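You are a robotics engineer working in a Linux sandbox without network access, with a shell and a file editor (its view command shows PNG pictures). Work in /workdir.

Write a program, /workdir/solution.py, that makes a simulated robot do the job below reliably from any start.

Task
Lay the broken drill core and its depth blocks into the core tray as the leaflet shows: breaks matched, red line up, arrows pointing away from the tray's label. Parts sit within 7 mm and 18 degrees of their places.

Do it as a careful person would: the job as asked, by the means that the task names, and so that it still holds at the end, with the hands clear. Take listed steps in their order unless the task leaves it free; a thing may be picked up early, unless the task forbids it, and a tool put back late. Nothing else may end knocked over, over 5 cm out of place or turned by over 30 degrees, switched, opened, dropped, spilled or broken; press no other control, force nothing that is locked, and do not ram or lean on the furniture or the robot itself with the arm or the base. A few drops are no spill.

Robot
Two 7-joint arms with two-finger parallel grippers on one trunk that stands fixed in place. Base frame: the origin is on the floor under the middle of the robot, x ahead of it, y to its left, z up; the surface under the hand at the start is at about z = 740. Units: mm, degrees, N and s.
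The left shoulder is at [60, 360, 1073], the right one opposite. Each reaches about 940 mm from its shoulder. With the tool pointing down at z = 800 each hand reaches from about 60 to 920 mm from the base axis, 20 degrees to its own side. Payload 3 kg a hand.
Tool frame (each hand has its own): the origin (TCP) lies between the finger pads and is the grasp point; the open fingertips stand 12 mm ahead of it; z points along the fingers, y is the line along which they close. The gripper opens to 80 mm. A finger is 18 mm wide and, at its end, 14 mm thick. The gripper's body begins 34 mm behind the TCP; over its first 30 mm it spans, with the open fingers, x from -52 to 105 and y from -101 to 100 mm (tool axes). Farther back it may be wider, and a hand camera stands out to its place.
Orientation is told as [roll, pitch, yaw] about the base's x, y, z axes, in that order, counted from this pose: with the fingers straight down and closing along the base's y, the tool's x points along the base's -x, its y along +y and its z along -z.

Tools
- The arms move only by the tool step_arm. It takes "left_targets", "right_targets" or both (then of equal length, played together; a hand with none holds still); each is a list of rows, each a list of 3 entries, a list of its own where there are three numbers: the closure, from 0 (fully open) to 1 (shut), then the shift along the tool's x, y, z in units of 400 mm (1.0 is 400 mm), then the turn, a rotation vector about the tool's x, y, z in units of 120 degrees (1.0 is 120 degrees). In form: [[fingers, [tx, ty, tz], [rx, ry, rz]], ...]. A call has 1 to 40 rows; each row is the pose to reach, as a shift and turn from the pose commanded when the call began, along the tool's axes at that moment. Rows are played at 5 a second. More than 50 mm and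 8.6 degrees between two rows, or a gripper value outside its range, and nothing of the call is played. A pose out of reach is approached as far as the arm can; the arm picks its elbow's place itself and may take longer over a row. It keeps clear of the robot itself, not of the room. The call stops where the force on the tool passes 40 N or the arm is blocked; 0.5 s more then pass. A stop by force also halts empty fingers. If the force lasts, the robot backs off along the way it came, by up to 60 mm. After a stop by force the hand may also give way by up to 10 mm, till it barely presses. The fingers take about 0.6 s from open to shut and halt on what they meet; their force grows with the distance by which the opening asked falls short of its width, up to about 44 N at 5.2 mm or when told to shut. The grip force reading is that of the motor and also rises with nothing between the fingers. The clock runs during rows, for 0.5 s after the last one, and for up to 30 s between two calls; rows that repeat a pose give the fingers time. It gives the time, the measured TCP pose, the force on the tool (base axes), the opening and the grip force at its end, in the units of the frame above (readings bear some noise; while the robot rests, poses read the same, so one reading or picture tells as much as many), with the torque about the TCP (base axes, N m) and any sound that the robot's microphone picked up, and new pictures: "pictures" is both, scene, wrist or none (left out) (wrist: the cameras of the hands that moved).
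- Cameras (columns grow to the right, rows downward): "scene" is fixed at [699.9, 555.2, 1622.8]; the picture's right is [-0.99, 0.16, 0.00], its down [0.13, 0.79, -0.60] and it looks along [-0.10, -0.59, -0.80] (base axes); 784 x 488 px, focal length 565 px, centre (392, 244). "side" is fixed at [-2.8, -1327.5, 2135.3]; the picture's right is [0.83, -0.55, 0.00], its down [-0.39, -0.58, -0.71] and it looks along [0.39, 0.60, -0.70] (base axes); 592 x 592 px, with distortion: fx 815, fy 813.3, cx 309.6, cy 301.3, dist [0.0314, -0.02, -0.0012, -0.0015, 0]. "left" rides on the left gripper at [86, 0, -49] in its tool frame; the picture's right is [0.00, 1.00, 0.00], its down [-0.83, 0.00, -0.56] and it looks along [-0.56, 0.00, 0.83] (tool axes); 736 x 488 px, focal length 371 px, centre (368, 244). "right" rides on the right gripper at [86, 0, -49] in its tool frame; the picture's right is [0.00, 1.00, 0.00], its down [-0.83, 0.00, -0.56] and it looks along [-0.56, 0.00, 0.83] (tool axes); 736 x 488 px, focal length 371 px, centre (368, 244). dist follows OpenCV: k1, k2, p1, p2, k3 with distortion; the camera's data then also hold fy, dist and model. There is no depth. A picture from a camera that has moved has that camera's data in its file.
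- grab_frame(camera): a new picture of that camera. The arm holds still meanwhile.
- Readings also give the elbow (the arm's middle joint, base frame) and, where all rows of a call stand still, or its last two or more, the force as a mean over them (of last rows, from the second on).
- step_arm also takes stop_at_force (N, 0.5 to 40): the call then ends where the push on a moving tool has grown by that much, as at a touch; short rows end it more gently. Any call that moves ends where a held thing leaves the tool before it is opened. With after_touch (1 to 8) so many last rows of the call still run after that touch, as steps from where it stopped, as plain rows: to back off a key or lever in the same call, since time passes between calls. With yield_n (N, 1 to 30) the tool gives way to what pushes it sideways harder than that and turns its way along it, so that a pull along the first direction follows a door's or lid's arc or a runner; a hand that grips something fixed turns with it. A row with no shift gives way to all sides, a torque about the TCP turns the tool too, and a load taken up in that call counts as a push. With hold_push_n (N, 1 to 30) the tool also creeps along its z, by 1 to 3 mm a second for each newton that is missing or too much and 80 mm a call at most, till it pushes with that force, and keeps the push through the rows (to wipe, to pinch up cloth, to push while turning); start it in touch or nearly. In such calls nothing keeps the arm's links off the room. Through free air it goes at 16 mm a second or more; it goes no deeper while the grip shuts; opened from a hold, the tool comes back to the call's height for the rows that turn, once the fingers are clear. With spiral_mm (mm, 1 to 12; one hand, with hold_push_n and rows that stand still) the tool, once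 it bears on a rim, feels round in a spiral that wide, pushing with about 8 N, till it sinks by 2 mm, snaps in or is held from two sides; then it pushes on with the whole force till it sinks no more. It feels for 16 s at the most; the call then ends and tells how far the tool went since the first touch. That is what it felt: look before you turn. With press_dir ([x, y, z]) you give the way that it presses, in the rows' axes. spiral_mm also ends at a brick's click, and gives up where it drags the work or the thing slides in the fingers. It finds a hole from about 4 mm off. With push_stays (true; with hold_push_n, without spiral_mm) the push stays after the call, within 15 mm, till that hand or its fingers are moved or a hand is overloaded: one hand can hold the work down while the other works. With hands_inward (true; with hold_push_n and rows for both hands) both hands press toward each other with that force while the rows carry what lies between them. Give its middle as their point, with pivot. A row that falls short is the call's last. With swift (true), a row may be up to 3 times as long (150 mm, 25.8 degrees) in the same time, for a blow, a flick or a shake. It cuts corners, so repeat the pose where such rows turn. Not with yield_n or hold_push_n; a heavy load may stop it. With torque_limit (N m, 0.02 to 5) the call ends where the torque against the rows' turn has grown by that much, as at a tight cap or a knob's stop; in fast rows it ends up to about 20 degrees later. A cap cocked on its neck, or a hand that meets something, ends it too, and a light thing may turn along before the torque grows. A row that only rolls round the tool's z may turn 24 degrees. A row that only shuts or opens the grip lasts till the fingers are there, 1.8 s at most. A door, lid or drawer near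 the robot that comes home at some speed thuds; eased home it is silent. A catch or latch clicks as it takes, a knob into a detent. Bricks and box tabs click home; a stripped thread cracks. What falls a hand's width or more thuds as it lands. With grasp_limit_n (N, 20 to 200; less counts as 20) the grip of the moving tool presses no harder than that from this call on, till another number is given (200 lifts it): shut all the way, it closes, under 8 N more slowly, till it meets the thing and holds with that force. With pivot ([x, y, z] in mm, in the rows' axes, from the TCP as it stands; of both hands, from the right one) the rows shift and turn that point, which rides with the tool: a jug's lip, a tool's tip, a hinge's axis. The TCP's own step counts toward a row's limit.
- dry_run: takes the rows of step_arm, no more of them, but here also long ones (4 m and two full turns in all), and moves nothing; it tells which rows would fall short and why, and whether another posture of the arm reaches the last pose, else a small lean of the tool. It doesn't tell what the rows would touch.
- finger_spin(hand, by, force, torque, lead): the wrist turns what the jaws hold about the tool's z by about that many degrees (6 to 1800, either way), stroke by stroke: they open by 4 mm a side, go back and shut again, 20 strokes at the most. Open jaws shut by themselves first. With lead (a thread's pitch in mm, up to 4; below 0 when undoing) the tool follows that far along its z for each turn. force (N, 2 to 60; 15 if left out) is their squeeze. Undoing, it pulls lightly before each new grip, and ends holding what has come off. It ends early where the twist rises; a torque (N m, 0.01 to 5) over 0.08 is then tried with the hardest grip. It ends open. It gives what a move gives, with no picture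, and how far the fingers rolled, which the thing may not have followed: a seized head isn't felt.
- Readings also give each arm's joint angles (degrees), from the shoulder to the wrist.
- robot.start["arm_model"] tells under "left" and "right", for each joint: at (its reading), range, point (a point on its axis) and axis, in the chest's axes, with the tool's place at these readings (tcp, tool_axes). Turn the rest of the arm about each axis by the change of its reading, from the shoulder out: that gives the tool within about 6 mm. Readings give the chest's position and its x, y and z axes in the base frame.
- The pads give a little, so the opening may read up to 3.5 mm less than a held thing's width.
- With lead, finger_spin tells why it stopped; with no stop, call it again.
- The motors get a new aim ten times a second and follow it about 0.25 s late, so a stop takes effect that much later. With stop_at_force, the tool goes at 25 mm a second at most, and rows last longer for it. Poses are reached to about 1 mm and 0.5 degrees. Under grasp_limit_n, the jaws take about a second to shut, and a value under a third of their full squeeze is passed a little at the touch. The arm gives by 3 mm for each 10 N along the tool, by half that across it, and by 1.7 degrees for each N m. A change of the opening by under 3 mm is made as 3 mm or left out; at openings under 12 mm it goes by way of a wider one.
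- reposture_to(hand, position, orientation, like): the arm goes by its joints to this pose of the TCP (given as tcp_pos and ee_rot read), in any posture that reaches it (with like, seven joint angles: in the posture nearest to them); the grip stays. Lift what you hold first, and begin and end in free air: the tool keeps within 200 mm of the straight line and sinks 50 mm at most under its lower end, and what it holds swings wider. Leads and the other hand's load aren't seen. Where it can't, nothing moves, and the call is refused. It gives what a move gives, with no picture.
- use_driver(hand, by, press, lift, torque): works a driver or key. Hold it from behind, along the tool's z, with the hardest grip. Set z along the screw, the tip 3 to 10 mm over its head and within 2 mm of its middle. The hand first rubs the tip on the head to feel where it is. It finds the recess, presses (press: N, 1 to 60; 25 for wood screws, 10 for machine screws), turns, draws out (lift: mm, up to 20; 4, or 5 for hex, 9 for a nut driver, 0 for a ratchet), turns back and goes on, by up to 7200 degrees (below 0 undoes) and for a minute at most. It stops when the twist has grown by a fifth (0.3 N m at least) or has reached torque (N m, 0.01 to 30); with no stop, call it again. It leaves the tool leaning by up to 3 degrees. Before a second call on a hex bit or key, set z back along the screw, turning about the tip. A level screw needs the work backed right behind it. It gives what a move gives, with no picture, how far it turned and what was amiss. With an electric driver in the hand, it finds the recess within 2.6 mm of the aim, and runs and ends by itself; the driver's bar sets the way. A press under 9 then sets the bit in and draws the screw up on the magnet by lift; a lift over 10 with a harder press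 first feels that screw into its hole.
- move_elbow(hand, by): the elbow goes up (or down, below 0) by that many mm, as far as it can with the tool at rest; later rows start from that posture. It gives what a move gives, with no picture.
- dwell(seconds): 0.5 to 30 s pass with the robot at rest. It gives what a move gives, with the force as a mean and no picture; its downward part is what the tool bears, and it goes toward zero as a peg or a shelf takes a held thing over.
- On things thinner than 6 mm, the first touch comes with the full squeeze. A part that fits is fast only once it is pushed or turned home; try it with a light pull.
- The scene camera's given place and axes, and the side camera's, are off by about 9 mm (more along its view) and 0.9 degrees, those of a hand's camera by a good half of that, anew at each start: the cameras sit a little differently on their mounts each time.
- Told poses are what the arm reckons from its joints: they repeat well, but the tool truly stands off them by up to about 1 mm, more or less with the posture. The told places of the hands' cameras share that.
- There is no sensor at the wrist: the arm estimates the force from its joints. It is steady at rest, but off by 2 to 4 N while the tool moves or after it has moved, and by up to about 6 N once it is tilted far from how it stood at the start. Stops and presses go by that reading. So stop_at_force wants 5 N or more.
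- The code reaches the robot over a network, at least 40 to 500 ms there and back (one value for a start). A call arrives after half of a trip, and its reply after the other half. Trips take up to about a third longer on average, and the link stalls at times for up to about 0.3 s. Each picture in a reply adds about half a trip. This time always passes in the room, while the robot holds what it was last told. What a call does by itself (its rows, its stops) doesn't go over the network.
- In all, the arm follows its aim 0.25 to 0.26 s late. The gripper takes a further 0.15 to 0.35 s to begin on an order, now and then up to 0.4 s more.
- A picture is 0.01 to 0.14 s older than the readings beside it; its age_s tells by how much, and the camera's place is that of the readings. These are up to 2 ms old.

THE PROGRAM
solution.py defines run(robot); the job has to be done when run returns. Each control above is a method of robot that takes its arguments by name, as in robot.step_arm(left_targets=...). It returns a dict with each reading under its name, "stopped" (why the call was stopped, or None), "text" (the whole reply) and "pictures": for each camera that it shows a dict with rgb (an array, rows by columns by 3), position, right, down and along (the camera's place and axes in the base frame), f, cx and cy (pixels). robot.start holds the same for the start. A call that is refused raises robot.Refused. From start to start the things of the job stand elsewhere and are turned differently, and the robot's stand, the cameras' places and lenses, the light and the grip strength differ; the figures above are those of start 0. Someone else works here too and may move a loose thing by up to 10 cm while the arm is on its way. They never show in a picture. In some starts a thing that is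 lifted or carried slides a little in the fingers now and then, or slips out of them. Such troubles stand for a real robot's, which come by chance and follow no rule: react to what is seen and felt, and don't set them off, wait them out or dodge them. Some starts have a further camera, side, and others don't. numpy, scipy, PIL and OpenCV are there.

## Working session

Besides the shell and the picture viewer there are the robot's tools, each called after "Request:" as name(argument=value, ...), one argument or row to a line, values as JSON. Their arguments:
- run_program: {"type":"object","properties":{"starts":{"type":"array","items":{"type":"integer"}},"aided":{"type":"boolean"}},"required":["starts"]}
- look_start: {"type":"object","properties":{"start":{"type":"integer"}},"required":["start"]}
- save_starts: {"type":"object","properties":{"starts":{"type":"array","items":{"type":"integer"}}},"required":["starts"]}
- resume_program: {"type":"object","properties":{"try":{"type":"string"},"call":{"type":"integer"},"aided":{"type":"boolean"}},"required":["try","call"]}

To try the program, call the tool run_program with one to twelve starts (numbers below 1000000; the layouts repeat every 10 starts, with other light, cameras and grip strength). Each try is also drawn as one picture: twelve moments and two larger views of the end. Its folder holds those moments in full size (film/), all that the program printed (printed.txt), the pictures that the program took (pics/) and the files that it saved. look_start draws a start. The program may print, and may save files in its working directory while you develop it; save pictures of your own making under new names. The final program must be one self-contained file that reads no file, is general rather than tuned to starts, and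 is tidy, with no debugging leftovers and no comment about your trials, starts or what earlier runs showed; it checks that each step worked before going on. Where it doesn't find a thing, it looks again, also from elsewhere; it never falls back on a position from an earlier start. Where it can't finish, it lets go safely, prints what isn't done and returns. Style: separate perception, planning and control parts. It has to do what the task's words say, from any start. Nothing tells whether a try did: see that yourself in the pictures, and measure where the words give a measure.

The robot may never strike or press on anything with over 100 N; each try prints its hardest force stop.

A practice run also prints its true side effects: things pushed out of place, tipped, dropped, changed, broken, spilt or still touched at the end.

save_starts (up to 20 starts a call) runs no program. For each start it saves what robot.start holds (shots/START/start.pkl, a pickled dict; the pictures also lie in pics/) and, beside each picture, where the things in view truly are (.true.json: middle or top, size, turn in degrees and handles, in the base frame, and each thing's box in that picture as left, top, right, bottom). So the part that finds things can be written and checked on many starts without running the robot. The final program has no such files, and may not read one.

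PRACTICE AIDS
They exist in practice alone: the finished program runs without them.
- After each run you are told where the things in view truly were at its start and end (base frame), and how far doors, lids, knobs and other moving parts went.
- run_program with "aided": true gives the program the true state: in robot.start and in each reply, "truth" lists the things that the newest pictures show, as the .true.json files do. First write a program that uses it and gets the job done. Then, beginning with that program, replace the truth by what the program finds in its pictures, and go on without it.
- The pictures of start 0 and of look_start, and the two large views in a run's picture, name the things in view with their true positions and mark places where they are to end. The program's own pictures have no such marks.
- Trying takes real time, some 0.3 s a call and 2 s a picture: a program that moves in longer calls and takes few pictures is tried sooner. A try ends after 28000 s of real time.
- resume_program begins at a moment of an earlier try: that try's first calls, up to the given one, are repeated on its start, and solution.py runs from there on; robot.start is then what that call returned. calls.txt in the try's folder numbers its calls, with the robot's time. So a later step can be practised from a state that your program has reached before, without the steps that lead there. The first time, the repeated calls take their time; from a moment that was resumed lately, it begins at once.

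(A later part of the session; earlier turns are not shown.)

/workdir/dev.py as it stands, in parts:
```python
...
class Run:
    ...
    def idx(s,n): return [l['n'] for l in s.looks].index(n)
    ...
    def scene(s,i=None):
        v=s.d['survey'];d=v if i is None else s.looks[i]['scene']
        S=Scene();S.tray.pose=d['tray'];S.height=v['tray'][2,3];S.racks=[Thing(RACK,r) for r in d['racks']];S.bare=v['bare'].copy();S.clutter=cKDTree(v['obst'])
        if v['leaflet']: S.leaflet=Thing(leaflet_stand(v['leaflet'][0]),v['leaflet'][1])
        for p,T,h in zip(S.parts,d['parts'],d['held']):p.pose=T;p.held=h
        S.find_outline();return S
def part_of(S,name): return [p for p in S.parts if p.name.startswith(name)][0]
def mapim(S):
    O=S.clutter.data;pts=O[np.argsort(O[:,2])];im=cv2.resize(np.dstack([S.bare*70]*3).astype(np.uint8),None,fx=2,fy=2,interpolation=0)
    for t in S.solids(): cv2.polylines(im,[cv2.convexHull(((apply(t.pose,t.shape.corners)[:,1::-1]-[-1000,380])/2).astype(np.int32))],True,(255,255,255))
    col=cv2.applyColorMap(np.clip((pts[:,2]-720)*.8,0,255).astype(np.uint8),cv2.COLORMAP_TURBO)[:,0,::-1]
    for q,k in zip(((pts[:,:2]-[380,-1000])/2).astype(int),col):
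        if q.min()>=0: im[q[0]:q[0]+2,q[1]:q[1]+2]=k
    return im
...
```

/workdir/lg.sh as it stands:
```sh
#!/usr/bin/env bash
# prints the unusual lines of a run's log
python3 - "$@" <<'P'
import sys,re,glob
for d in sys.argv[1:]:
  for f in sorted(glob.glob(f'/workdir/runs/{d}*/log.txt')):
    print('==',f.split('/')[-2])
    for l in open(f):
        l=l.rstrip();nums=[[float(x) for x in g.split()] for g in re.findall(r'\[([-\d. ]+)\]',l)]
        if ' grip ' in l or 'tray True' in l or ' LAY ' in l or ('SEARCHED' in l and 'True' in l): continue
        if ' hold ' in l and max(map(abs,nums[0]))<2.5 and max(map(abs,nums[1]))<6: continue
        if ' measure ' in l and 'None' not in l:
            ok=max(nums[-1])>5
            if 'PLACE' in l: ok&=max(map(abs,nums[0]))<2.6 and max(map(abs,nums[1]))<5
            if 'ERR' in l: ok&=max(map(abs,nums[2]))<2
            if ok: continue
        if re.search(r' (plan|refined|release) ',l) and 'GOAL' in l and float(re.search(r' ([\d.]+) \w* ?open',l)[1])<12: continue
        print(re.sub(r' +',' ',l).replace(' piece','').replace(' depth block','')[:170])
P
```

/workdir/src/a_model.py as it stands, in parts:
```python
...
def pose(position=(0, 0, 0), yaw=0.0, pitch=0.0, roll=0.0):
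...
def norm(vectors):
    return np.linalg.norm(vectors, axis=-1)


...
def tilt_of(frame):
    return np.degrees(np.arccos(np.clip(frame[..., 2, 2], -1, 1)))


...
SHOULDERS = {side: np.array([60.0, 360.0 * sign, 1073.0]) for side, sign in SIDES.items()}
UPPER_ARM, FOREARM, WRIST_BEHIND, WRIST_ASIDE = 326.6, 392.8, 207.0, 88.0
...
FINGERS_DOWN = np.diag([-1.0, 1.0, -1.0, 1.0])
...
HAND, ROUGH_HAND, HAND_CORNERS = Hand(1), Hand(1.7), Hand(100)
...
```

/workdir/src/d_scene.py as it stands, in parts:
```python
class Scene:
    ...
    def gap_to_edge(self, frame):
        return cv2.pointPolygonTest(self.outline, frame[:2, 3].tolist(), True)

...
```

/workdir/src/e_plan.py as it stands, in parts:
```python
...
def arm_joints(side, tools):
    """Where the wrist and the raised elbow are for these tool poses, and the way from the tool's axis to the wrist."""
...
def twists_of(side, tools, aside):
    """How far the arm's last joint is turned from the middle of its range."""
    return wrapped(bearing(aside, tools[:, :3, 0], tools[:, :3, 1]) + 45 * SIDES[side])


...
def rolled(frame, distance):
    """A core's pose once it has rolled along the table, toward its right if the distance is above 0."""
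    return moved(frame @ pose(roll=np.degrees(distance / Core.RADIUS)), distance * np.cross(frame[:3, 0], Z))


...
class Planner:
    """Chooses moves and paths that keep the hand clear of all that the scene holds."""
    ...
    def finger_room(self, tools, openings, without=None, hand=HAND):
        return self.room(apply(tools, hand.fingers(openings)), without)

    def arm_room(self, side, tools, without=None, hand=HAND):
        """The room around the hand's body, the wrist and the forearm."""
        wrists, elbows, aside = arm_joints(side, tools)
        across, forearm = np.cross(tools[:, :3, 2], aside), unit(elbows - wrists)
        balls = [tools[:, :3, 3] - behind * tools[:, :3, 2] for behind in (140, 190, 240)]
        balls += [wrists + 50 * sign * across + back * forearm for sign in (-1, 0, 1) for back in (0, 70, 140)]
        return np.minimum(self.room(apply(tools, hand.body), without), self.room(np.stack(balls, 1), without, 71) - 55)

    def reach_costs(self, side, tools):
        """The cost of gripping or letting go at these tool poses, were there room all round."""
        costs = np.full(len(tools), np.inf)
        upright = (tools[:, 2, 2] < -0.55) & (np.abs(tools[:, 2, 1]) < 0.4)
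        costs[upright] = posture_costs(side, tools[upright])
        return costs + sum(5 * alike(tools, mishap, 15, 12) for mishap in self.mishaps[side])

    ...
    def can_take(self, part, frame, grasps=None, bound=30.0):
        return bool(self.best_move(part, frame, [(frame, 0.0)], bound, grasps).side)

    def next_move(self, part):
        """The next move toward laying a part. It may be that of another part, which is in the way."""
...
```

View /workdir/runs/025_start70/film.png

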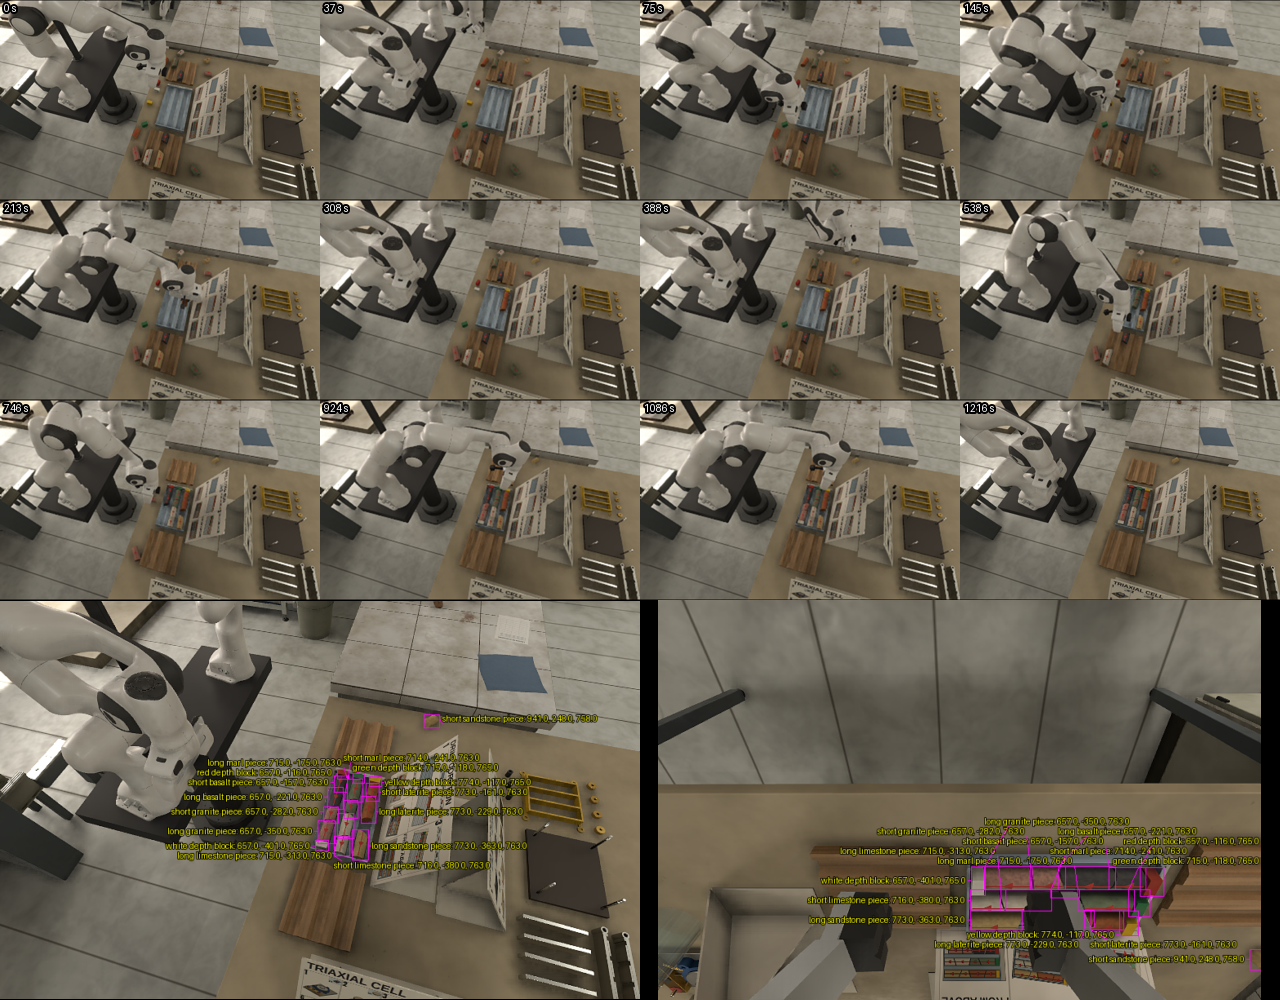

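```bash
cd /workdir && cat > t50.py <<'E'
from dev import *
R=Run('025_start70');i=R.idx(135);S=R.scene(i);p=part_of(S,'short sand');P=Planner(S)
print(p.pose, S.gap_to_edge(p.pose))
im=mapim(S);cv2.imwrite('v/a.png',im[::-1,::-1,::-1])
for kind in (square_grasps,skew_grasps,touches):
    g=kind(p);t=p.pose@g.tools
    for side in ['left']:
        c=g.costs+P.reach_costs(side,t);k=np.argsort(c)[:10];print(kind.__name__,side,np.isfinite(c).sum(),c[k])
        w,e,a=arm_joints(side,t);sl=UPPER_ARM+FOREARM-norm(w-SHOULDERS[side])
        ok=np.isfinite(c)
        if ok.any():
            fr=P.finger_room(t[ok],g.openings[ok],p,HAND_CORNERS);ar=P.arm_room(side,t[ok],p,HAND_CORNERS)
            m=np.minimum(fr-0.8,ar-2);kk=np.argsort(-m)[:8]
            print(' fr',fr[kk],'\n ar',ar[kk],'\n slack',sl[ok][kk],'\n tilt',tilt_of(t[ok][kk]@FINGERS_DOWN), '\n cost',c[ok][kk])
        # best slack among room-feasible
        up=(t[:,2,2]<-0.55)&(np.abs(t[:,2,1])<0.4)
        fr=P.finger_room(t[up],g.openings[up],p,HAND_CORNERS);ar=P.arm_room(side,t[up],p,HAND_CORNERS)
        f=(fr>.8)&(ar>2);kk=np.argsort(-sl[up][f])[:8]
        print(' feasible best slack',sl[up][f][kk],tilt_of(t[up][f][kk]@FINGERS_DOWN),twists_of(side,t[up][f][kk],a[up][f][kk]))
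print(P.next_move(p).side)
E
python t50.py; cat src/a_model.py | sed -n 1,400p
```

```text
[[  0.67   0.01  -0.74 940.11]
 [  0.74  -0.01   0.67 246.76]
 [  0.    -1.    -0.01 757.92]
 [  0.     0.     0.     1.  ]] 60.76072979860904
square_grasps left 10 [ 7.79  7.9   9.83 11.24 11.24 11.51 12.35 12.47 15.29 17.05]
 fr [ 1.13 -0.71  1.13 -0.71  1.13 -0.71  1.13  1.13] 
 ar [ -5.13  -5.71  -9.39 -10.72 -13.58 -15.42 -17.84 -17.84] 
 slack [7.73 6.58 8.94 7.81 8.94 7.81 7.07 7.07] 
 tilt [53.74 53.74 45.18 45.18 45.18 45.18 37.16 37.16] 
 cost [15.29  9.83 12.35  7.79 12.47  7.9  11.24 11.24]
 feasible best slack [-21.84 -29.63 -29.98 -30.73 -34.98 -35.33 -35.43 -35.72] [50.01 50.12 50.12 50.12 50.12 50.12 40.17 40.17] [-53.76 -56.59 -56.48 -56.26 -57.2  -57.1  -62.76 -62.68]
skew_grasps left 32 [ 9.93 11.54 11.54 11.68 11.68 11.69 11.69 11.88 11.88 12.17]
 fr [ 0.66 -8.45 -5.76 -5.76 -1.64 -1.64 -1.07 -5.85] 
 ar [-22.13 -25.59 -27.96 -27.97 -30.53 -30.53 -32.14 -35.09] 
 slack [6.09 7.15 6.04 6.04 6.39 6.39 8.   8.62] 
 tilt [50.12 50.47 45.14 45.14 45.56 45.56 50.47 50.12] 
 cost [12.71 13.3  12.74 12.74 12.37 12.37 12.41 12.26]
 feasible best slack [-34.22 -36.5  -36.5  -36.74 -36.74 -36.88 -37.06 -37.06] [50.12 23.2  23.2  27.57 27.57 45.14 19.13 19.13] [-57.47 134.18 -45.82 -42.76 137.24 -60.67 131.13 -48.87]
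touches left 583 [1.32 1.39 1.39 1.41 1.41 1.57 1.75 1.75 1.76 1.76]
 fr [6.78 6.78 6.78 6.78 6.78 6.78 6.78 6.78] 
 ar [16.   13.26  9.1  13.26 16.   11.17 11.17 11.25] 
 slack [ 7.77  7.77  6.84 11.04 11.04 16.73 16.73  8.23] 
 tilt [34.55 34.55 20.51 34.55 34.55 26.66 26.66 18.  ] 
 cost [5.51 8.36 4.78 8.87 5.73 3.71 5.25 3.25]
 feasible best slack [19.84 17.85 17.85 17.3  16.73 16.73 16.36 16.36] [20.51 18.   18.   20.51 26.66 26.66 18.   18.  ] [140.18 -50.49 129.51 160.2  -32.63 147.37 -31.09 148.91]
None
"""Lay a broken drill core and its depth blocks into the core tray, as the leaflet shows.

Models      the shapes of the parts, the tray, the racks and the hand, and the leaflet's plan.
Perception  calibrates the hand cameras on the tray and fits those shapes to the pictures.
Planning    picks arm, grasp and, where needed, a spot to set a part down and take it anew.
Control     moves the arms, and checks each step by sight and by feel before the next.

Lengths are in mm, angles in degrees; poses are 4 x 4 matrices in the base frame.
"""
import contextlib
import functools
import itertools
import operator
import zlib
from collections import namedtuple

import cv2
import numpy as np
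from scipy import ndimage
from scipy.spatial import cKDTree
from scipy.spatial.transform import Rotation

# ======================================================================================
# Geometry
# ======================================================================================

X, Y, Z = np.eye(3)


def pose(position=(0, 0, 0), yaw=0.0, pitch=0.0, roll=0.0):
    cy, cp, cr = np.cos(np.radians([yaw, pitch, roll]))
    sy, sp, sr = np.sin(np.radians([yaw, pitch, roll]))
    return np.array([[cy * cp, cy * sp * sr - sy * cr, cy * sp * cr + sy * sr, position[0]],
                     [sy * cp, sy * sp * sr + cy * cr, sy * sp * cr - cy * sr, position[1]],
                     [-sp, cp * sr, cp * cr, position[2]],
                     [0.0, 0.0, 0.0, 1.0]])


def moved(frame, shift=(0, 0, 0), turn=None):
    """The frame shifted, and turned about its own origin; both are given in base axes."""
    result = frame.copy()
    result[..., :3, 3] += shift
    if turn is not None:
        result[..., :3, :3] = cv2.Rodrigues(np.radians(turn))[0] @ frame[..., :3, :3]
    return result


def apply(frame, points):
    """Points of a frame (or of each in a stack of frames) in the frame's parent."""
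    if frame.ndim == 2:
        return np.asarray(points) @ frame[:3, :3].T + frame[:3, 3]
    return np.asarray(points) @ frame[:, :3, :3].transpose(0, 2, 1) + frame[:, None, :3, 3]


def local(frame, points):
    return (np.asarray(points) - frame[:3, 3]) @ frame[:3, :3]


def inverse(frame):
    return np.linalg.inv(frame)


def norm(vectors):
    return np.linalg.norm(vectors, axis=-1)


def unit(vectors):
    return vectors / np.maximum(norm(vectors), 1e-9)[..., None]


def dot(first, second):
    return (first * second).sum(axis=-1)


def bearing(vectors, zero, quarter):
    """The angles of vectors, counted from one direction toward another at right angles to it."""
    return np.degrees(np.arctan2(dot(vectors, quarter), dot(vectors, zero)))


def tilt_of(frame):
    return np.degrees(np.arccos(np.clip(frame[..., 2, 2], -1, 1)))


def turn_of(frame):
    return Rotation.from_matrix(frame[..., :3, :3]).as_rotvec(degrees=True)


def angles_of(frame):
    """Yaw, pitch and roll, as pose() takes them."""
    return np.degrees([np.arctan2(frame[1, 0], frame[0, 0]), -np.arcsin(np.clip(frame[2, 0], -1, 1)),
                       np.arctan2(frame[2, 1], frame[2, 2])])


def alike(frames, other, distance, angle):
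    """Whether frames lie within a distance and an angle of another."""
    cosines = ((frames * other)[..., :3, :3].sum(axis=(-1, -2)) - 1) / 2
    return (norm((frames - other)[..., :3, 3]) < distance) & (cosines > np.cos(np.radians(angle)))


def wrapped(angle):
    return (angle + 180.0) % 360.0 - 180.0


def thinned(points, spacing):
    return np.unique((points / spacing).round() * spacing, axis=0)


def grid(*axes):
    return np.stack(np.meshgrid(*axes, indexing="ij"), axis=-1).astype(float)


# ======================================================================================
# Models
# ======================================================================================

def edge_points(start, end, outward, spacing):
    """Rows of (point, direction, outward normal) along a straight edge."""
    start, end = np.asarray(start, float), np.asarray(end, float)
    count = max(1, round(norm(end - start) / spacing))
    rows = np.empty((count, 3, 3))
    rows[:, 0] = start + np.outer((np.arange(count) + 0.5) / count, end - start)
    rows[:, 1], rows[:, 2] = unit(end - start), outward
    return rows


class Prism:
    """An anticlockwise (y, z) profile drawn out along x, between the faces x = end + y tan(slant)."""
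    CELL, BORDER = 0.5, 24

    def __init__(self, profile, ends, slants=(0, 0), spacing=4.0, smooth=False):
        self.profile, self.ends = np.array(profile, float), np.array(ends, float)
        self.slopes = np.tan(np.radians(slants))
        rims = [np.column_stack([end + slope * self.profile[:, 0], self.profile])
                for end, slope in zip(self.ends, self.slopes)]
        self.corners = np.concatenate(rims)
        self.faces = unit(np.array([[-1, self.slopes[0], 0], [1, -self.slopes[1], 0]]))
        sides = np.roll(self.profile, -1, axis=0) - self.profile
        normals = unit(np.column_stack([np.zeros(len(sides)), sides[:, 1], -sides[:, 0]]))
        edges = [edge_points(rim[i - 1], rim[i], normals[i - 1] + face, spacing)
                 for rim, face in zip(rims, self.faces) for i in range(len(rim))]
        if not smooth:
            edges += [edge_points(rims[0][i], rims[1][i], normals[i - 1] + normals[i], spacing)
                      for i in range(len(normals))]
        self.edges = np.concatenate(edges)
        self.origin = self.profile.min(axis=0) - self.BORDER
        cells = grid(*(np.arange(low, high + self.BORDER, self.CELL)
                       for low, high in zip(self.origin, self.profile.max(axis=0))))
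        outline = self.profile.astype(np.float32)
        self.section = -np.array([[cv2.pointPolygonTest(outline, cell, True) for cell in row]
                                  for row in cells.tolist()])

    def distance(self, points):
        """Signed distance of points from the surface, below 0 inside."""
        cells = (points[..., 1:] - self.origin) / self.CELL
        inside = np.clip(cells, 0, np.array(self.section.shape) - 1)
        across = ndimage.map_coordinates(self.section, np.moveaxis(inside, -1, 0), order=1)
        across += np.abs(cells - inside).max(axis=-1) * self.CELL
        along = (points @ self.faces.T - self.ends * self.faces[:, 0]).max(axis=-1)
        return np.where((across > 0) & (along > 0), np.hypot(across, along), np.maximum(across, along))


class Shape:
    """A rigid thing of one colour, put together from prisms.

    rests are the ways in which a part lies on a table, and outlines those among them that look different.
    leanings sample the ways in which it may lie when something props it up.
    """
    mark_edges, symmetries, rests, most_turn = np.empty((0, 3, 3)), [pose()], [pose()], 100

    def __init__(self, colour, *prisms):
        self.colour, self.prisms = colour, prisms
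        self.corners = np.concatenate([prism.corners for prism in prisms])
        self.low, self.high = self.corners.min(axis=0), self.corners.max(axis=0)

    def distance(self, points, limit):
        """Signed distance of points in the shape's frame, told up to a limit."""
        result = np.full(points.shape[:-1], float(limit))
        near = ((points > self.low - limit) & (points < self.high + limit)).all(axis=-1)
        if near.any():
            result[near] = np.min([prism.distance(points[near]) for prism in self.prisms], axis=0).clip(max=limit)
        return result

    def edges(self, eye):
        return np.concatenate([prism.edges for prism in self.prisms])

    def rests_near(self, frame):
        """The ways of lying into which one grasp can turn the shape from a pose, the nearest first."""
        turns = np.degrees(np.arccos(np.clip([rest[2, :3] @ frame[2, :3] for rest in self.rests], -1, 1)))
        return [self.rests[i] for i in np.argsort(turns) if turns[i] < turns.min() + self.most_turn]


class Core(Shape):
    """A piece of core. Its arrow points along x and its red line faces z. It rests on one of its facets."""
    RADIUS, FACET = 18.0, 18
    LINE, ARROW_FOOT, ARROW_TIP, ARROW_WIDTH = 1.5, -7.0, 9.5, 8.0
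    rests = [pose((0, 0, 18), roll=roll) for roll in range(-180, 180, FACET)]
    outlines, most_turn = [pose((0, 0, 18))], 42
    leanings = [pose((0, 0, z), pitch=pitch) for z, pitch in ((50, 0), (34, 25), (38, 50), (34, 80))]

    def __init__(self, colour, length, slants):
        around = np.radians(np.arange(0, 360, 10))
        ring = self.RADIUS * np.column_stack([np.cos(around), np.sin(around)])
        super().__init__(colour, Prism(ring, (-length / 2, length / 2), slants, smooth=True))
        self.length = length
        self.skin = np.concatenate([self.corners[:36:3] * (1 - t) + self.corners[36::3] * t
                                    for t in np.linspace(0, 1, 7)])
        end, taper = length / 2 - 3, self.ARROW_WIDTH / (self.ARROW_TIP - self.ARROW_FOOT)
        half = [(-end, self.LINE), (self.ARROW_FOOT, self.LINE), (self.ARROW_FOOT, self.ARROW_WIDTH),
                (self.ARROW_TIP - self.LINE / taper, self.LINE), (end, self.LINE)]
        self.mark_edges = np.concatenate([
            edge_points((x0, side * y0, 0), (x1, side * y1, 0),
                        unit(np.array([y0 - y1, side * (x1 - x0), 0])), 4.0 if y0 == y1 else 1.5)
            for (x0, y0), (x1, y1) in zip(half, half[1:]) for side in (1, -1)])
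        top = grid(np.arange(-end, end, 1.5), np.arange(-6, 7, 1.5), [0]).reshape(-1, 3)
        spread = np.where(top[:, 0] > self.ARROW_FOOT, (self.ARROW_TIP - top[:, 0]) * taper, 0)
        self.mark = top[np.abs(top[:, 1]) < np.maximum(spread, 1)]
        for points in (self.mark, self.mark_edges[:, 0]):
            points[:, 2] = np.sqrt((self.RADIUS + 0.4) ** 2 - points[:, 1] ** 2)

    def edges(self, eye):
        towards = np.arctan2(eye[2], eye[1])
        aside = np.arccos(self.RADIUS / max(norm(eye[1:]), self.RADIUS))
        prism, flanks = self.prisms[0], []
        for angle in (towards - aside, towards + aside):
            normal = np.array([0, np.cos(angle), np.sin(angle)])
            start, end = (self.RADIUS * normal + x * X for x in prism.ends + prism.slopes * self.RADIUS * normal[1])
            flanks.append(edge_points(start, end, normal, 3.0))
        return np.concatenate([prism.edges] + flanks)


class Block(Shape):
    """A depth block: thin along x, with its lower corners cut to fit a channel. Both faces bear the depth."""
    symmetries = [pose(), pose(yaw=180)]
    rests = [pose((0, 0, 20)), pose((0, 0, 20), roll=180), pose((0, 0, 10), pitch=90), pose((0, 0, 10), pitch=-90),
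             *(pose((0, 0, z), roll=sign * roll) for z, roll in ((18.5, 90), (19.5, 46)) for sign in (1, -1))]
    outlines = rests[:3] + rests[4::2]
    leanings = [pose((0, 0, 26), 0, pitch, roll) for pitch in (0, 30, -30, 60, -60)
                for roll in range(0, 181, max(abs(pitch), 36))] + [pose((0, 0, 50), pitch=90)]

    def __init__(self, colour):
        profile = [(-7.4, -20), (7.4, -20), (18.1, -9), (18.1, 19.9), (-18.1, 19.9), (-18.1, -9)]
        super().__init__(colour, Prism(profile, (-9.8, 9.8), spacing=3.0))
        self.skin = np.concatenate([self.corners, self.prisms[0].edges[::3, 0]])


def box(low, high, spacing=8.0):
    return Prism([low[1:], (high[1], low[2]), high[1:], (low[1], high[2])], (low[0], high[0]), spacing=spacing)


def channelled(half_length, half_width, pitch, floor, rim=()):
    """A board with three channels along x. rim is the outer end of its top's profile."""
    channel = [(20.5, floor + 12), (8.5, floor), (-8.5, floor), (-20.5, floor + 12)]
    rim = list(rim) or [(half_width, floor + 12)]
    top = [(middle + y, z) for middle in (pitch, 0, -pitch) for y, z in channel]
    profile = [(-half_width, 0), (half_width, 0)] + rim + top + [(-y, z) for y, z in reversed(rim)]
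    return Prism(profile, (-half_length, half_length), spacing=14.0)


TABLE_HEIGHT, LEAFLET_HEIGHT, LEAFLET_SLOPE = 740.0, 290.0, 60.0

# The tray's frame lies on the table under its middle; x points away from the label.
TRAY_END, TRAY_PITCH, TRAY_FLOOR = 154.5, 58.0, 5.0
TRAY_WALLS = [box((x, -91, 0), (x + 5, 91, 32), 5) for x in (-TRAY_END - 5, TRAY_END)]
TRAY = Shape("tray", channelled(TRAY_END, 91, TRAY_PITCH, TRAY_FLOOR, [(91, 19.5), (87, 19.5), (87, 17)]), *TRAY_WALLS)
PLAIN_TRAY = Shape("tray", box((-TRAY_END, -91, 0), (TRAY_END, 91, 19.5)), *TRAY_WALLS)
LABEL = Shape("pale", box((-185, -91, 0), (-TRAY_END - 5, 91, 5)))
RACK_END, RACK_PITCH, RACK_FLOOR = 112.5, 68.0, 8.0
RACK = Shape("wood", channelled(RACK_END, 102, RACK_PITCH, RACK_FLOOR))

# The leaflet's steps: one channel each, filled from the label on. A part is given with the
# x of its middle in the tray; a core with its length and its breaks' slants.
LEAFLET = [
    (TRAY_PITCH, [("yellow depth block", -142.5, Block("yellow")),
                  ("short laterite piece", -103.0, Core("laterite", 56.5, (0, 20))),
                  ("long laterite piece", -30.6, Core("laterite", 83.0, (20, -15))),
                  ("short sandstone piece", 38.0, Core("sandstone", 48.7, (-15, 25))),
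                  ("long sandstone piece", 108.2, Core("sandstone", 86.5, (25, 0)))]),
    (0.0, [("green depth block", -142.5, Block("green")),
           ("long marl piece", -88.7, Core("marl", 84.2, (0, -24))),
           ("short marl piece", -17.5, Core("marl", 52.5, (-24, 14))),
           ("long limestone piece", 52.1, Core("pale", 80.5, (14, -20))),
           ("short limestone piece", 123.4, Core("pale", 56.5, (-20, 0)))]),
    (-TRAY_PITCH, [("red depth block", -142.5, Block("red")),
                   ("short basalt piece", -105.4, Core("basalt", 50.7, (0, 18))),
                   ("long basalt piece", -39.3, Core("basalt", 76.4, (18, -25))),
                   ("short granite piece", 25.8, Core("granite", 48.4, (-25, -8))),
                   ("long granite piece", 91.5, Core("granite", 76.6, (-8, 0))),
                   ("white depth block", 141.8, Block("pale"))]),
]


def leaflet_stand(ends):
    """The room that a leaflet's sloping board and its stand take; y points away from the reader."""
    back = LEAFLET_HEIGHT / np.tan(np.radians(LEAFLET_SLOPE))
    return Shape("pale", Prism([(0, 0), (back, 0), (back, LEAFLET_HEIGHT)], ends))


def box_skin(low, high, spacing):
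    points = grid(*(np.linspace(a, b, int(np.ceil((b - a) / spacing)) + 1) for a, b in zip(low, high))).reshape(-1, 3)
    return points[((points == low) | (points == high)).any(axis=1)]


# The robot. The boxes are given in the tool's frame, a finger's from its pad outward.
SIDES = {"left": 1, "right": -1}
SHOULDERS = {side: np.array([60.0, 360.0 * sign, 1073.0]) for side, sign in SIDES.items()}
UPPER_ARM, FOREARM, WRIST_BEHIND, WRIST_ASIDE = 326.6, 392.8, 207.0, 88.0
HOME_PLACE, HOME_JOINTS = (340, 430, 1060), (14, -49, 0, 162, 0, 67, 14)
FINGERS_DOWN = np.diag([-1.0, 1.0, -1.0, 1.0])
CAMERA_PLACE, CAMERA_AIM = np.array([86.0, 0.0, -49.0]), np.array([-0.41, 0.0, 0.91])
WIDE_OPEN, PAD_AHEAD, PAD_HALF_WIDTH, PALM_BEHIND = 80.0, 12.0, 9.0, 34.0
FINGER_BOXES = [((-9, 0, -7), (9, 14.5, 12), 5), ((-10, 4, -20), (10, 21, -12), 10),
                ((-11, 10, -34), (11, 27, -26), 11)]
BODY_BOXES = [((-21, -94, -45), (21, 94, -34), 12), ((-23, -101, -100), (23, 101, -45), 16),
              ((-32, -45, -126), (32, 45, -50), 22), ((-53, -16, -85), (107, 16, -38), 16)]


class Hand:
    """Points on the hand's skin, spaced more or less widely."""

    def __init__(self, coarseness):
        self.finger, self.body = (np.concatenate([box_skin(low, high, coarseness * step) for low, high, step in boxes])
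                                  for boxes in (FINGER_BOXES, BODY_BOXES))

    def fingers(self, openings):
        finger = self.finger + np.multiply.outer(openings, Y[None] / 2)
        return np.concatenate([finger, finger * [1, -1, 1]], axis=-2)


HAND, ROUGH_HAND, HAND_CORNERS = Hand(1), Hand(1.7), Hand(100)


def tool_pose(position, yaw=0.0, pitch=0.0):
    return pose(position, yaw, pitch) @ FINGERS_DOWN


class Thing:
    """A shape, and where it was last seen (None where that isn't known)."""

    def __init__(self, shape, frame=None):
        self.shape, self.pose = shape, frame

    def distance(self, points, limit):
        return self.shape.distance(local(self.pose, points), limit)


class Part(Thing):
    """A thing with a place in the tray's frame. While it is missing, clues are the poses where it may be."""

    def __init__(self, name, shape, place):
        super().__init__(shape)
        self.name, self.place = name, place
        self.held, self.clues = False, []

    def lose(self):
        self.pose, self.clues = None, [self.pose]
```

View /workdir/v/a.png

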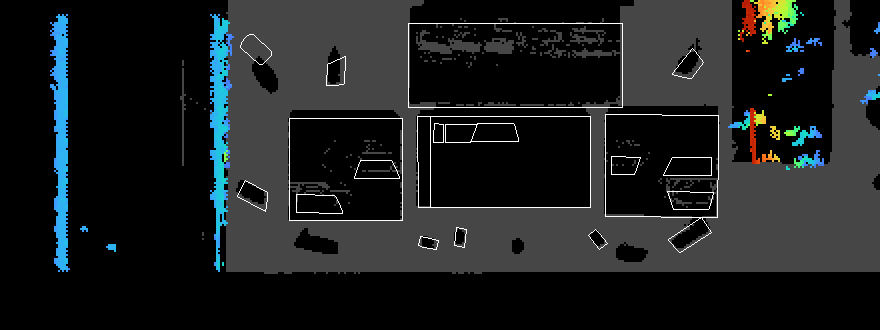

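```bash
cd /workdir && cat src/only.py src/debug.py mk.sh; cat > t51.py <<'E'
from dev import *
R=Run('025_start70');i=R.idx(135);S=R.scene(i);p=part_of(S,'short sand');P=Planner(S)
for d in range(-17,-110,-17):
    e=rolled(p.pose,d);print('roll',d,e[:3,3],S.gap_to_edge(e),P.can_take(p,e))
for d in range(-17,-130,-17):
    e=p.pose@pose(d*X);print('drag',d,e[:3,3],S.gap_to_edge(e),P.can_take(p,e))
print(R.looks[i]['side'],R.looks[i]['tool'])
E
python t51.py; sed -n 133,138p runs/025_start70/calls.txt | cut -c1-200; ls runs | grep start33
```

```text
_undone=Job.undone
Job.undone=lambda s:[p for p in _undone(s) if p.name in('short marl piece','short basalt piece')]
skew_grasps0=skew_grasps
def skew_grasps(part):
    g=skew_grasps0(part);return some_of(g,g.costs<-99)
_wrap(Arm,'play',lambda a,r,t:a.opening==0 and a.gap<5 and log('   play',_t(a.pose),'aim',t[-1][:3,3],'F',np.array(_S['last'][a.side+'_wrist_force'])))


import pickle,time,traceback,copy
np.set_printoptions(precision=1,suppress=True,linewidth=200)
_LOG=open('log.txt','w');_S=dict(clock=0,n=0,job=None,truth={},looks=[],t0=time.time())
def log(*a): print('%3d %5.0f'%(_S['n'],_S['clock']),*a,file=_LOG,flush=True)
def _d(T): return 'None' if T is None else '%s%s'%(T[:3,3],angles_of(T))
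def _t(T): return '%s yaw %.0f tilt %.0f lean %.0f'%(T[:3,3],angles_of(T@FINGERS_DOWN)[0],np.degrees(np.arccos(-T[2,2].clip(-1,1))),np.degrees(np.arcsin(T[2,1])))
def _snap(S): return dict(tray=S.tray.pose,racks=[r.pose for r in S.racks],parts=[p.pose for p in S.parts],held=[p.held for p in S.parts])
class _Robot:
    def __init__(s,r): s.r,s.start,s.Refused=r,r.start,r.Refused
    def __getattr__(s,name):
        def call(**k):
            try: o=getattr(s.r,name)(**k)
            except s.Refused as e: log('   REFUSED',name,str(e)[:200]);raise
            _S['n']+=1;_S['clock']=o.get('clock',_S['clock']);_S['last']=o
            if o.get('truth'): _S['truth']={t['name']:t for t in (o['truth']['things'] if isinstance(o['truth'],dict) else o['truth'])}
            _S.setdefault('all',{}).update(_S['truth'])
            extra=[l for l in o['text'].split('\n') if l and not l.startswith(('clock','left_','right_','chest','left joints','right joints','taken','stops so far','stopped'))]
            if extra or o['stopped']: log('   !',str(o['stopped'])[:90],str(extra)[:200])
            if _S['n']==1400: raise RuntimeError('dev cap on calls')
            return o
        return call
def _wrap(cls,name,after=None,before=None):
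    f=getattr(cls,name)
    def g(self,*a,**k):
        b=before(self,*a) if before else None
        t=time.time();r=f(self,*a,**k);_S['dt']=time.time()-t;_S['b']=b
        if after: after(self,r,*a)
        return r
    setattr(cls,name,g)
def _err(part,T):
    t=_S['truth'].get(part.name)
    if t is None or T is None: return ''
    c=apply(T,(part.shape.low+part.shape.high)/2)
    return 'ERR %s %.0f'%(c-t['centre'],wrapped(2*(angles_of(T)[0]-t['yaw']))/2)+(' tilt %s'%t['tilt'] if t.get('tilt') else '')
def _look(a,p):
    o=_S['last'];sh={k:v for k,v in o['pictures'][a.side].items() if k!='rgb'}
    _S['looks'].append(dict(n=_S['n'],side=a.side,tool=a.pose,gap=a.gap,shot=sh,covers=list(p.covers),scene=_snap(_S['job'].scene),truth=_S['truth']))
_wrap(Arm,'look',_look)
_wrap(Arm,'unwind',lambda a,r:(abs(_S['b'][2])>60 or abs(_S['last'][a.side+'_joint angles'][2])>20) and log('   unwind',a.side,_S['b'],_S['last'][a.side+'_joint angles']),lambda a:_S['last'][a.side+'_joint angles'])
_wrap(Arm,'follow',lambda a,r,path:r or log('   short',a.side,_t(a.pose),'aim',_t(path[-1])))
_wrap(Arm,'grip',lambda a,r,o:log('   grip',a.side[0],round(o),'gap',a.gap,_t(a.pose),'F',np.array(_S['last'][a.side+'_wrist_force'])))
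def _survey(j,r,*a):
    S=j.scene;log('survey',r,_d(S.tray.pose),len(S.racks),'racks, leaflet',S.leaflet and (inverse(S.tray.pose)@S.leaflet.pose)[:3,3],'missing',[p.name for p in S.parts if p.pose is None],'%.0fs'%_S['dt'])
    if r: _S['survey']=dict(_snap(S),bare=S.bare.copy(),obst=S.clutter.data,leaflet=S.leaflet and (S.leaflet.shape.prisms[0].ends,S.leaflet.pose))
_wrap(Job,'survey',_survey)
_wrap(Job,'lay',before=lambda j,p:log('LAY',p.name,_d(p.pose)))
_wrap(Job,'search',lambda j,r,p:log('  SEARCHED',p.name,r))
_wrap(Job,'inspect',before=lambda j:log('INSPECT'))
def _move(tag):
    def f(pl,m,*a):
        if not m.side: return log(' ',tag,'NO MOVE')
        if tag=='plan' or m.cost>8: log(' ',tag,m.part.name,m.side,'%.1f'%m.cost,m.kind.__name__[:5],'open %.0f lift %.1f'%(m.opening,m.lift),'GOAL' if pl.scene.misfit(m.part,m.end)[0]<1 else 'REST '+_d(m.end),'%.1fs'%_S['dt'])
    return f
for _n,_g in(('next_move','plan'),('refined','refined'),('release','release')): _wrap(Planner,_n,_move(_g))
_wrap(Planner,'route',lambda p,r,*a:(r is None or _S['dt']>2) and log('  route',r is not None,'%.1fs'%_S['dt'],_t(a[1]),'->',_t(a[2])))
def _measure(S,r,pic,p):
    near=S.misfit(p)[0]<25
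    log('   measure',p.name,('PLACE '+_d(min((inverse(q)@p.pose for q in S.places(p)),key=lambda T:norm(turn_of(T))))) if near else _d(p.pose),_err(p,p.pose),'scores',np.array(_S['scores'])*10)
_wrap(Scene,'measure',_measure,lambda *a:_S.update(scores=[]))
for _n in('fit_lying','best_fit'): _wrap(Scene,_n,lambda S,r,*a:_S.setdefault('scores',[]).append(r.score))
_wrap(Scene,'measure_grasp',lambda S,r,pic,p,tool,g:log('   hold',_d(g@inverse(r)),_err(p,tool@inverse(r))))
_wrap(Scene,'measure_tray',lambda S,r,pic:log('   tray',True,_d(S.tray.pose)))
def _review(S,r,*a):
    for p,T in zip(S.parts,_S['rb']):
        if (T is None)!=(p.pose is None): log('   LOST' if p.pose is None else '   FOUND',p.name,_d(p.pose),_err(p,p.pose))
_wrap(Scene,'review',_review,lambda S,*a:_S.update(rb=[p.pose for p in S.parts]))
_wrap(Job,'__init__',lambda j,r,*a:_S.update(job=j))
_run=run
def run(robot):
    try: _run(_Robot(robot))
    except Exception: log(traceback.format_exc());raise
    finally:
        import resource
        j=_S['job'];log('END real %.0fs cpu %.0fs %d MB'%(time.time()-_S['t0'],time.process_time(),resource.getrusage(0).ru_maxrss/1024),'worst seen',np.max([j.scene.misfit(p) for p in j.scene.parts],axis=0),'true tilt',max([t.get('tilt',0) for t in _S['all'].values()]+[-1]))
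        pickle.dump(dict(looks=_S['looks'],survey=_S.get('survey'),end=_snap(j.scene),cams={s:a.camera.__dict__ for s,a in j.arms.items()}),open('state.pkl','wb'))
#!/usr/bin/env bash
cd /workdir; cat src/[a-z]_*.py "$@" > solution.py; python -m pyflakes solution.py 2>/dev/null | head; python -c "import ast;ast.parse(open('solution.py').read())"; wc -l solution.py
roll -17 [927.55 258.21 757.92] 49.74402918911705 False
roll -34 [914.99 269.67 757.92] 38.172637675993805 False
roll -51 [902.43 281.12 757.92] 26.601246162870563 False
roll -68 [889.87 292.58 757.92] 15.029854649747318 False
roll -85 [877.3  304.03 757.92] 3.4584637070211848 False
roll -102 [864.74 315.48 757.92] -8.112897289856608 False
drag -17 [928.66 234.2  757.92] 73.76944014209711 False
drag -34 [917.2  221.63 757.92] 86.22347541047377 True
drag -51 [905.75 209.07 757.92] 98.67751010845332 True
drag -68 [894.29 196.51 757.92] 111.13154537682998 True
drag -85 [882.84 183.95 757.92] 123.58558007480951 True
drag -102 [871.39 171.39 757.92] 136.0396153431862 True
drag -119 [859.93 158.83 757.92] 148.49366586968557 True
left [[ -0.87   0.     0.5  868.1 ]
 [  0.     1.     0.   246.3 ]
 [ -0.5    0.    -0.87 879.7 ]
 [  0.     0.     0.     1.  ]]
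133 300.8 s step_arm
134 302.2 s step_arm
135 302.3 s grab_frame
136 308.4 s step_arm
137 309.3 s reposture_to
138 313.3 s step_arm
019_start33
```

```bash
cd /workdir && ./lg.sh 025_start66 025_start67 025_start68 025_start69 025_start71 | cut -c1-170
```

```text
== 025_start66
 60 98 survey True [ 715.3 -159.8 739.7][-90.1 -0. 0. ] 2 racks, leaflet [ -0.2 108.8 -0.1] missing ['short marl'] 467s
 62 131 FOUND short marl [ 768.9 -541.3 765.7][-90. 0. 0.2]
 74 158 plan short laterite right 26.2 squar open 44 lift 2.6 REST [ 714.4 -249.6 762.7][-90.1 -0. 0. ] 4.7s
 99 218 plan long laterite left 21.4 squar open 44 lift 0.0 REST [540. 292. 757.7][ 0. -0. 0.] 6.8s
121 270 measure long laterite None scores [0. 0. 0.]
121 270 plan long laterite left 128.0 squar open 44 lift 0.0 REST [556. 336. 757.7][-90. -0. 126.] 5.8s
130 299 route False 1.4s [584.1 371.9 791.8] yaw -142 tilt 22 lean -20 -> [558. 336. 791.1] yaw 92 tilt 17 lean 14
131 299 route False 1.2s [584.1 371.9 791.8] yaw -142 tilt 22 lean -20 -> [558.6 336.6 791.2] yaw 93 tilt 19 lean 16
132 299 release long laterite left 66.3 squar open 44 lift 0.0 REST [608. 344. 757.7][180. -0. 126.] 0.1s
141 319 INSPECT
154 346 plan long laterite left 116.3 squar open 44 lift 0.0 REST [ 544. -336. 757.7][ 45. -0. 108.] 24.6s
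163 390 release long laterite left 62.2 squar open 44 lift 3.2 REST [ 544. -336. 757.7][ 45. -0. 108.] 0.0s
167 396 plan long laterite right 85.1 squar open 44 lift 0.0 REST [536. 292. 757.7][180. -0. 72.] 5.7s
184 442 plan long laterite left 17.5 touch open 80 lift 0.0 REST [536.9 267.2 757.6][-179.5 0. 74.6] 0.2s
191 462 ! stopped in row 19 (left hand): the force on the tool changed by as much as was asked; the []
192 463 short left [488.3 313.7 799.3] yaw -104 tilt 12 lean -12 aim [487.7 313.9 794.7] yaw -104 tilt 12 lean -12
197 471 plan long laterite left 20.9 squar open 44 lift 0.0 REST [536. 292. 757.7][ 0. -0. 0.] 4.6s
364 853 plan short granite left 15.6 squar open 44 lift 0.0 REST [556. -84. 757.7][ 0. -0. 0.] 1.4s
419 980 INSPECT
426 998 END real 1200s cpu 221s 296 MB worst seen [1.3 2.4] true tilt -1
== 025_start67
 58 92 survey True [ 715.2 -159.6 740.2][-89.9 0. 0.1] 2 racks, leaflet [ 0.1 108.8 -0.2] missing [] 486s
177 384 plan short limestone left 14.9 squar open 44 lift 0.0 REST [ 556. -188. 758.2][ 0. -0. 0.] 4.9s
293 644 INSPECT
300 660 END real 940s cpu 175s 303 MB worst seen [1.5 2.7] true tilt -1
== 025_start68
 58 92 survey True [715.3 -59.9 739.1][-89.9 0.1 0.1] 2 racks, leaflet [ 0.2 108.8 -0.2] missing [] 493s
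 88 188 ! stopped in row 5 (left hand): the held thing left the tool; the commanded pose is now the []
 91 194 FOUND long laterite [780.9 230.2 765.2][-86.5 0. 9.2]
 91 194 plan long laterite left 18.1 squar open 44 lift 0.0 REST [544. 20. 757.1][ 0. -0. 0.] 4.2s
119 258 INSPECT
205 456 ! stopped in row 5 (right hand): the held thing left the tool; the commanded pose is now the []
208 461 FOUND long limestone [ 631.7 -428.1 765.1][91.1 0. 0.5]
307 681 hold [ 0.9 0.1 -3.3][ 0.1 0.5 -1.1]
323 711 INSPECT
334 737 END real 1021s cpu 179s 307 MB worst seen [1.1 3. ] true tilt -1
== 025_start69
 60 104 survey True [715.3 -59.8 740.3][-90.1 -0. 0.1] 2 racks, leaflet [ -0.3 108.8 -0.1] missing ['short marl'] 461s
 62 139 FOUND short marl [ 950.2 -345.1 758.3][-108.8 -0. -1.2]
 99 223 plan short sandstone right 17.8 squar open 44 lift 0.0 REST [ 540. -276. 758.3][180. -0. 0.] 4.6s
167 385 plan short marl right 38.3 touch open 80 lift 0.0 REST [ 926.1 -336.9 758.3][-108.8 -0. -1.2] 1.1s
177 412 plan short marl right 14.3 squar open 44 lift 2.6 GOAL 0.2s
177 412 route False 0.9s [ 866.3 -363.1 821.7] yaw 98 tilt 20 lean -18 -> [ 907.8 -330.6 822.9] yaw -134 tilt 50 lean 5
179 420 plan short marl right 19.3 squar open 44 lift 2.6 GOAL 0.9s
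182 428 refined short marl right 18.7 squar open 44 lift 2.6 GOAL 0.1s
248 577 plan long basalt left 73.8 squar open 44 lift 0.0 REST [548. 124. 758.3][180. -0. 54.] 4.6s
251 590 refined NO MOVE
251 590 plan long basalt left 63.1 skew_ open 80 lift 0.0 REST [540. 176. 758.3][ 0. -0. 90.] 0.9s
253 594 refined long basalt left 15.2 skew_ open 80 lift 0.0 REST [540. 176. 758.3][ 0. -0. 90.] 0.6s
255 601 ! stopped in row 3 (left hand): the held thing left the tool; the commanded pose is now the []
266 626 plan long basalt right 62.8 squar open 44 lift 0.0 REST [548. 124. 758.3][ 0. -0. 54.] 9.6s
282 671 plan long basalt right 17.5 touch open 80 lift 0.0 REST [549.7 149.7 758.3][ 0. 0. 56.] 0.1s
290 691 short right [587.2 139.4 845.5] yaw 75 tilt 12 lean -12 aim [588.1 139.7 852.3] yaw 76 tilt 11 lean -11
346 818 INSPECT
356 847 END real 1066s cpu 180s 324 MB worst seen [1.6 2.9] true tilt -1
== 025_start71
 56 88 survey True [765.3 -59.7 740.3][-90. 0. 0.1] 2 racks, leaflet [ 0. 108.8 -0.1] missing ['short marl'] 452s
 58 121 FOUND short marl [ 817.9 -440.7 766.3][-90. -0. 0.1]
 73 153 plan short laterite right 20.3 squar open 44 lift 0.0 REST [ 604. -168. 758.3][180. -0. 0.] 4.3s
106 225 plan long laterite left 25.4 squar open 44 lift 0.0 REST [600. -80. 758.3][180. -0. 0.] 4.7s
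133 288 hold [-3.7 0.8 -3.6][-0.8 -3. 3.1]
138 297 measure long laterite PLACE [ 2.7 -0.3 -0.1][-0.2 -0. -0.7] scores [ 8.5 8.4 10.5]
138 297 plan short sandstone left 27.8 squar open 44 lift 0.0 REST [600. -80. 758.3][180. -0. 0.] 1.7s
145 314 refined short sandstone left 8.2 squar open 44 lift 0.0 REST [600. -80. 758.3][180. -0. 0.] 0.0s
213 458 plan short marl right 15.5 squar open 44 lift 0.0 REST [600. 0. 758.3][180. -0. 0.] 4.8s
280 605 plan short basalt right 10.1 skew_ open 74 lift 0.0 REST [604. -80. 758.3][ 0. -0. 0.] 1.3s
283 614 refined short basalt right 8.3 skew_ open 74 lift 0.0 REST [604. -80. 758.3][ 0. -0. 0.] 0.6s
318 688 plan short granite left 12.1 squar open 44 lift 3.5 GOAL 0.6s
353 764 ! stopped in row 4 (right hand): the held thing left the tool; the commanded pose is now the []
360 779 FOUND white [599.6 98.9 760.3][156. -0. -0.]
374 812 ! stopped in row 10 (right hand): the force on the tool changed by as much as was asked; the []
375 814 short right [ 707.4 -202.5 797.7] yaw 90 tilt 2 lean 0 aim [ 707.2 -201.6 773.1] yaw 90 tilt 2 lean -0
382 824 INSPECT
389 842 measure green PLACE [ 2.7 0. -0. ][-2.7 0. 0.1] scores [6. 4.7 8.6]
389 842 INSPECT
398 868 measure green PLACE [2.7 0.6 1. ][-3.3 0. 0.1] scores [4.8 4.8 8.7]
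401 877 END real 1087s cpu 183s 323 MB worst seen [2.9 3.3] true tilt -1
```

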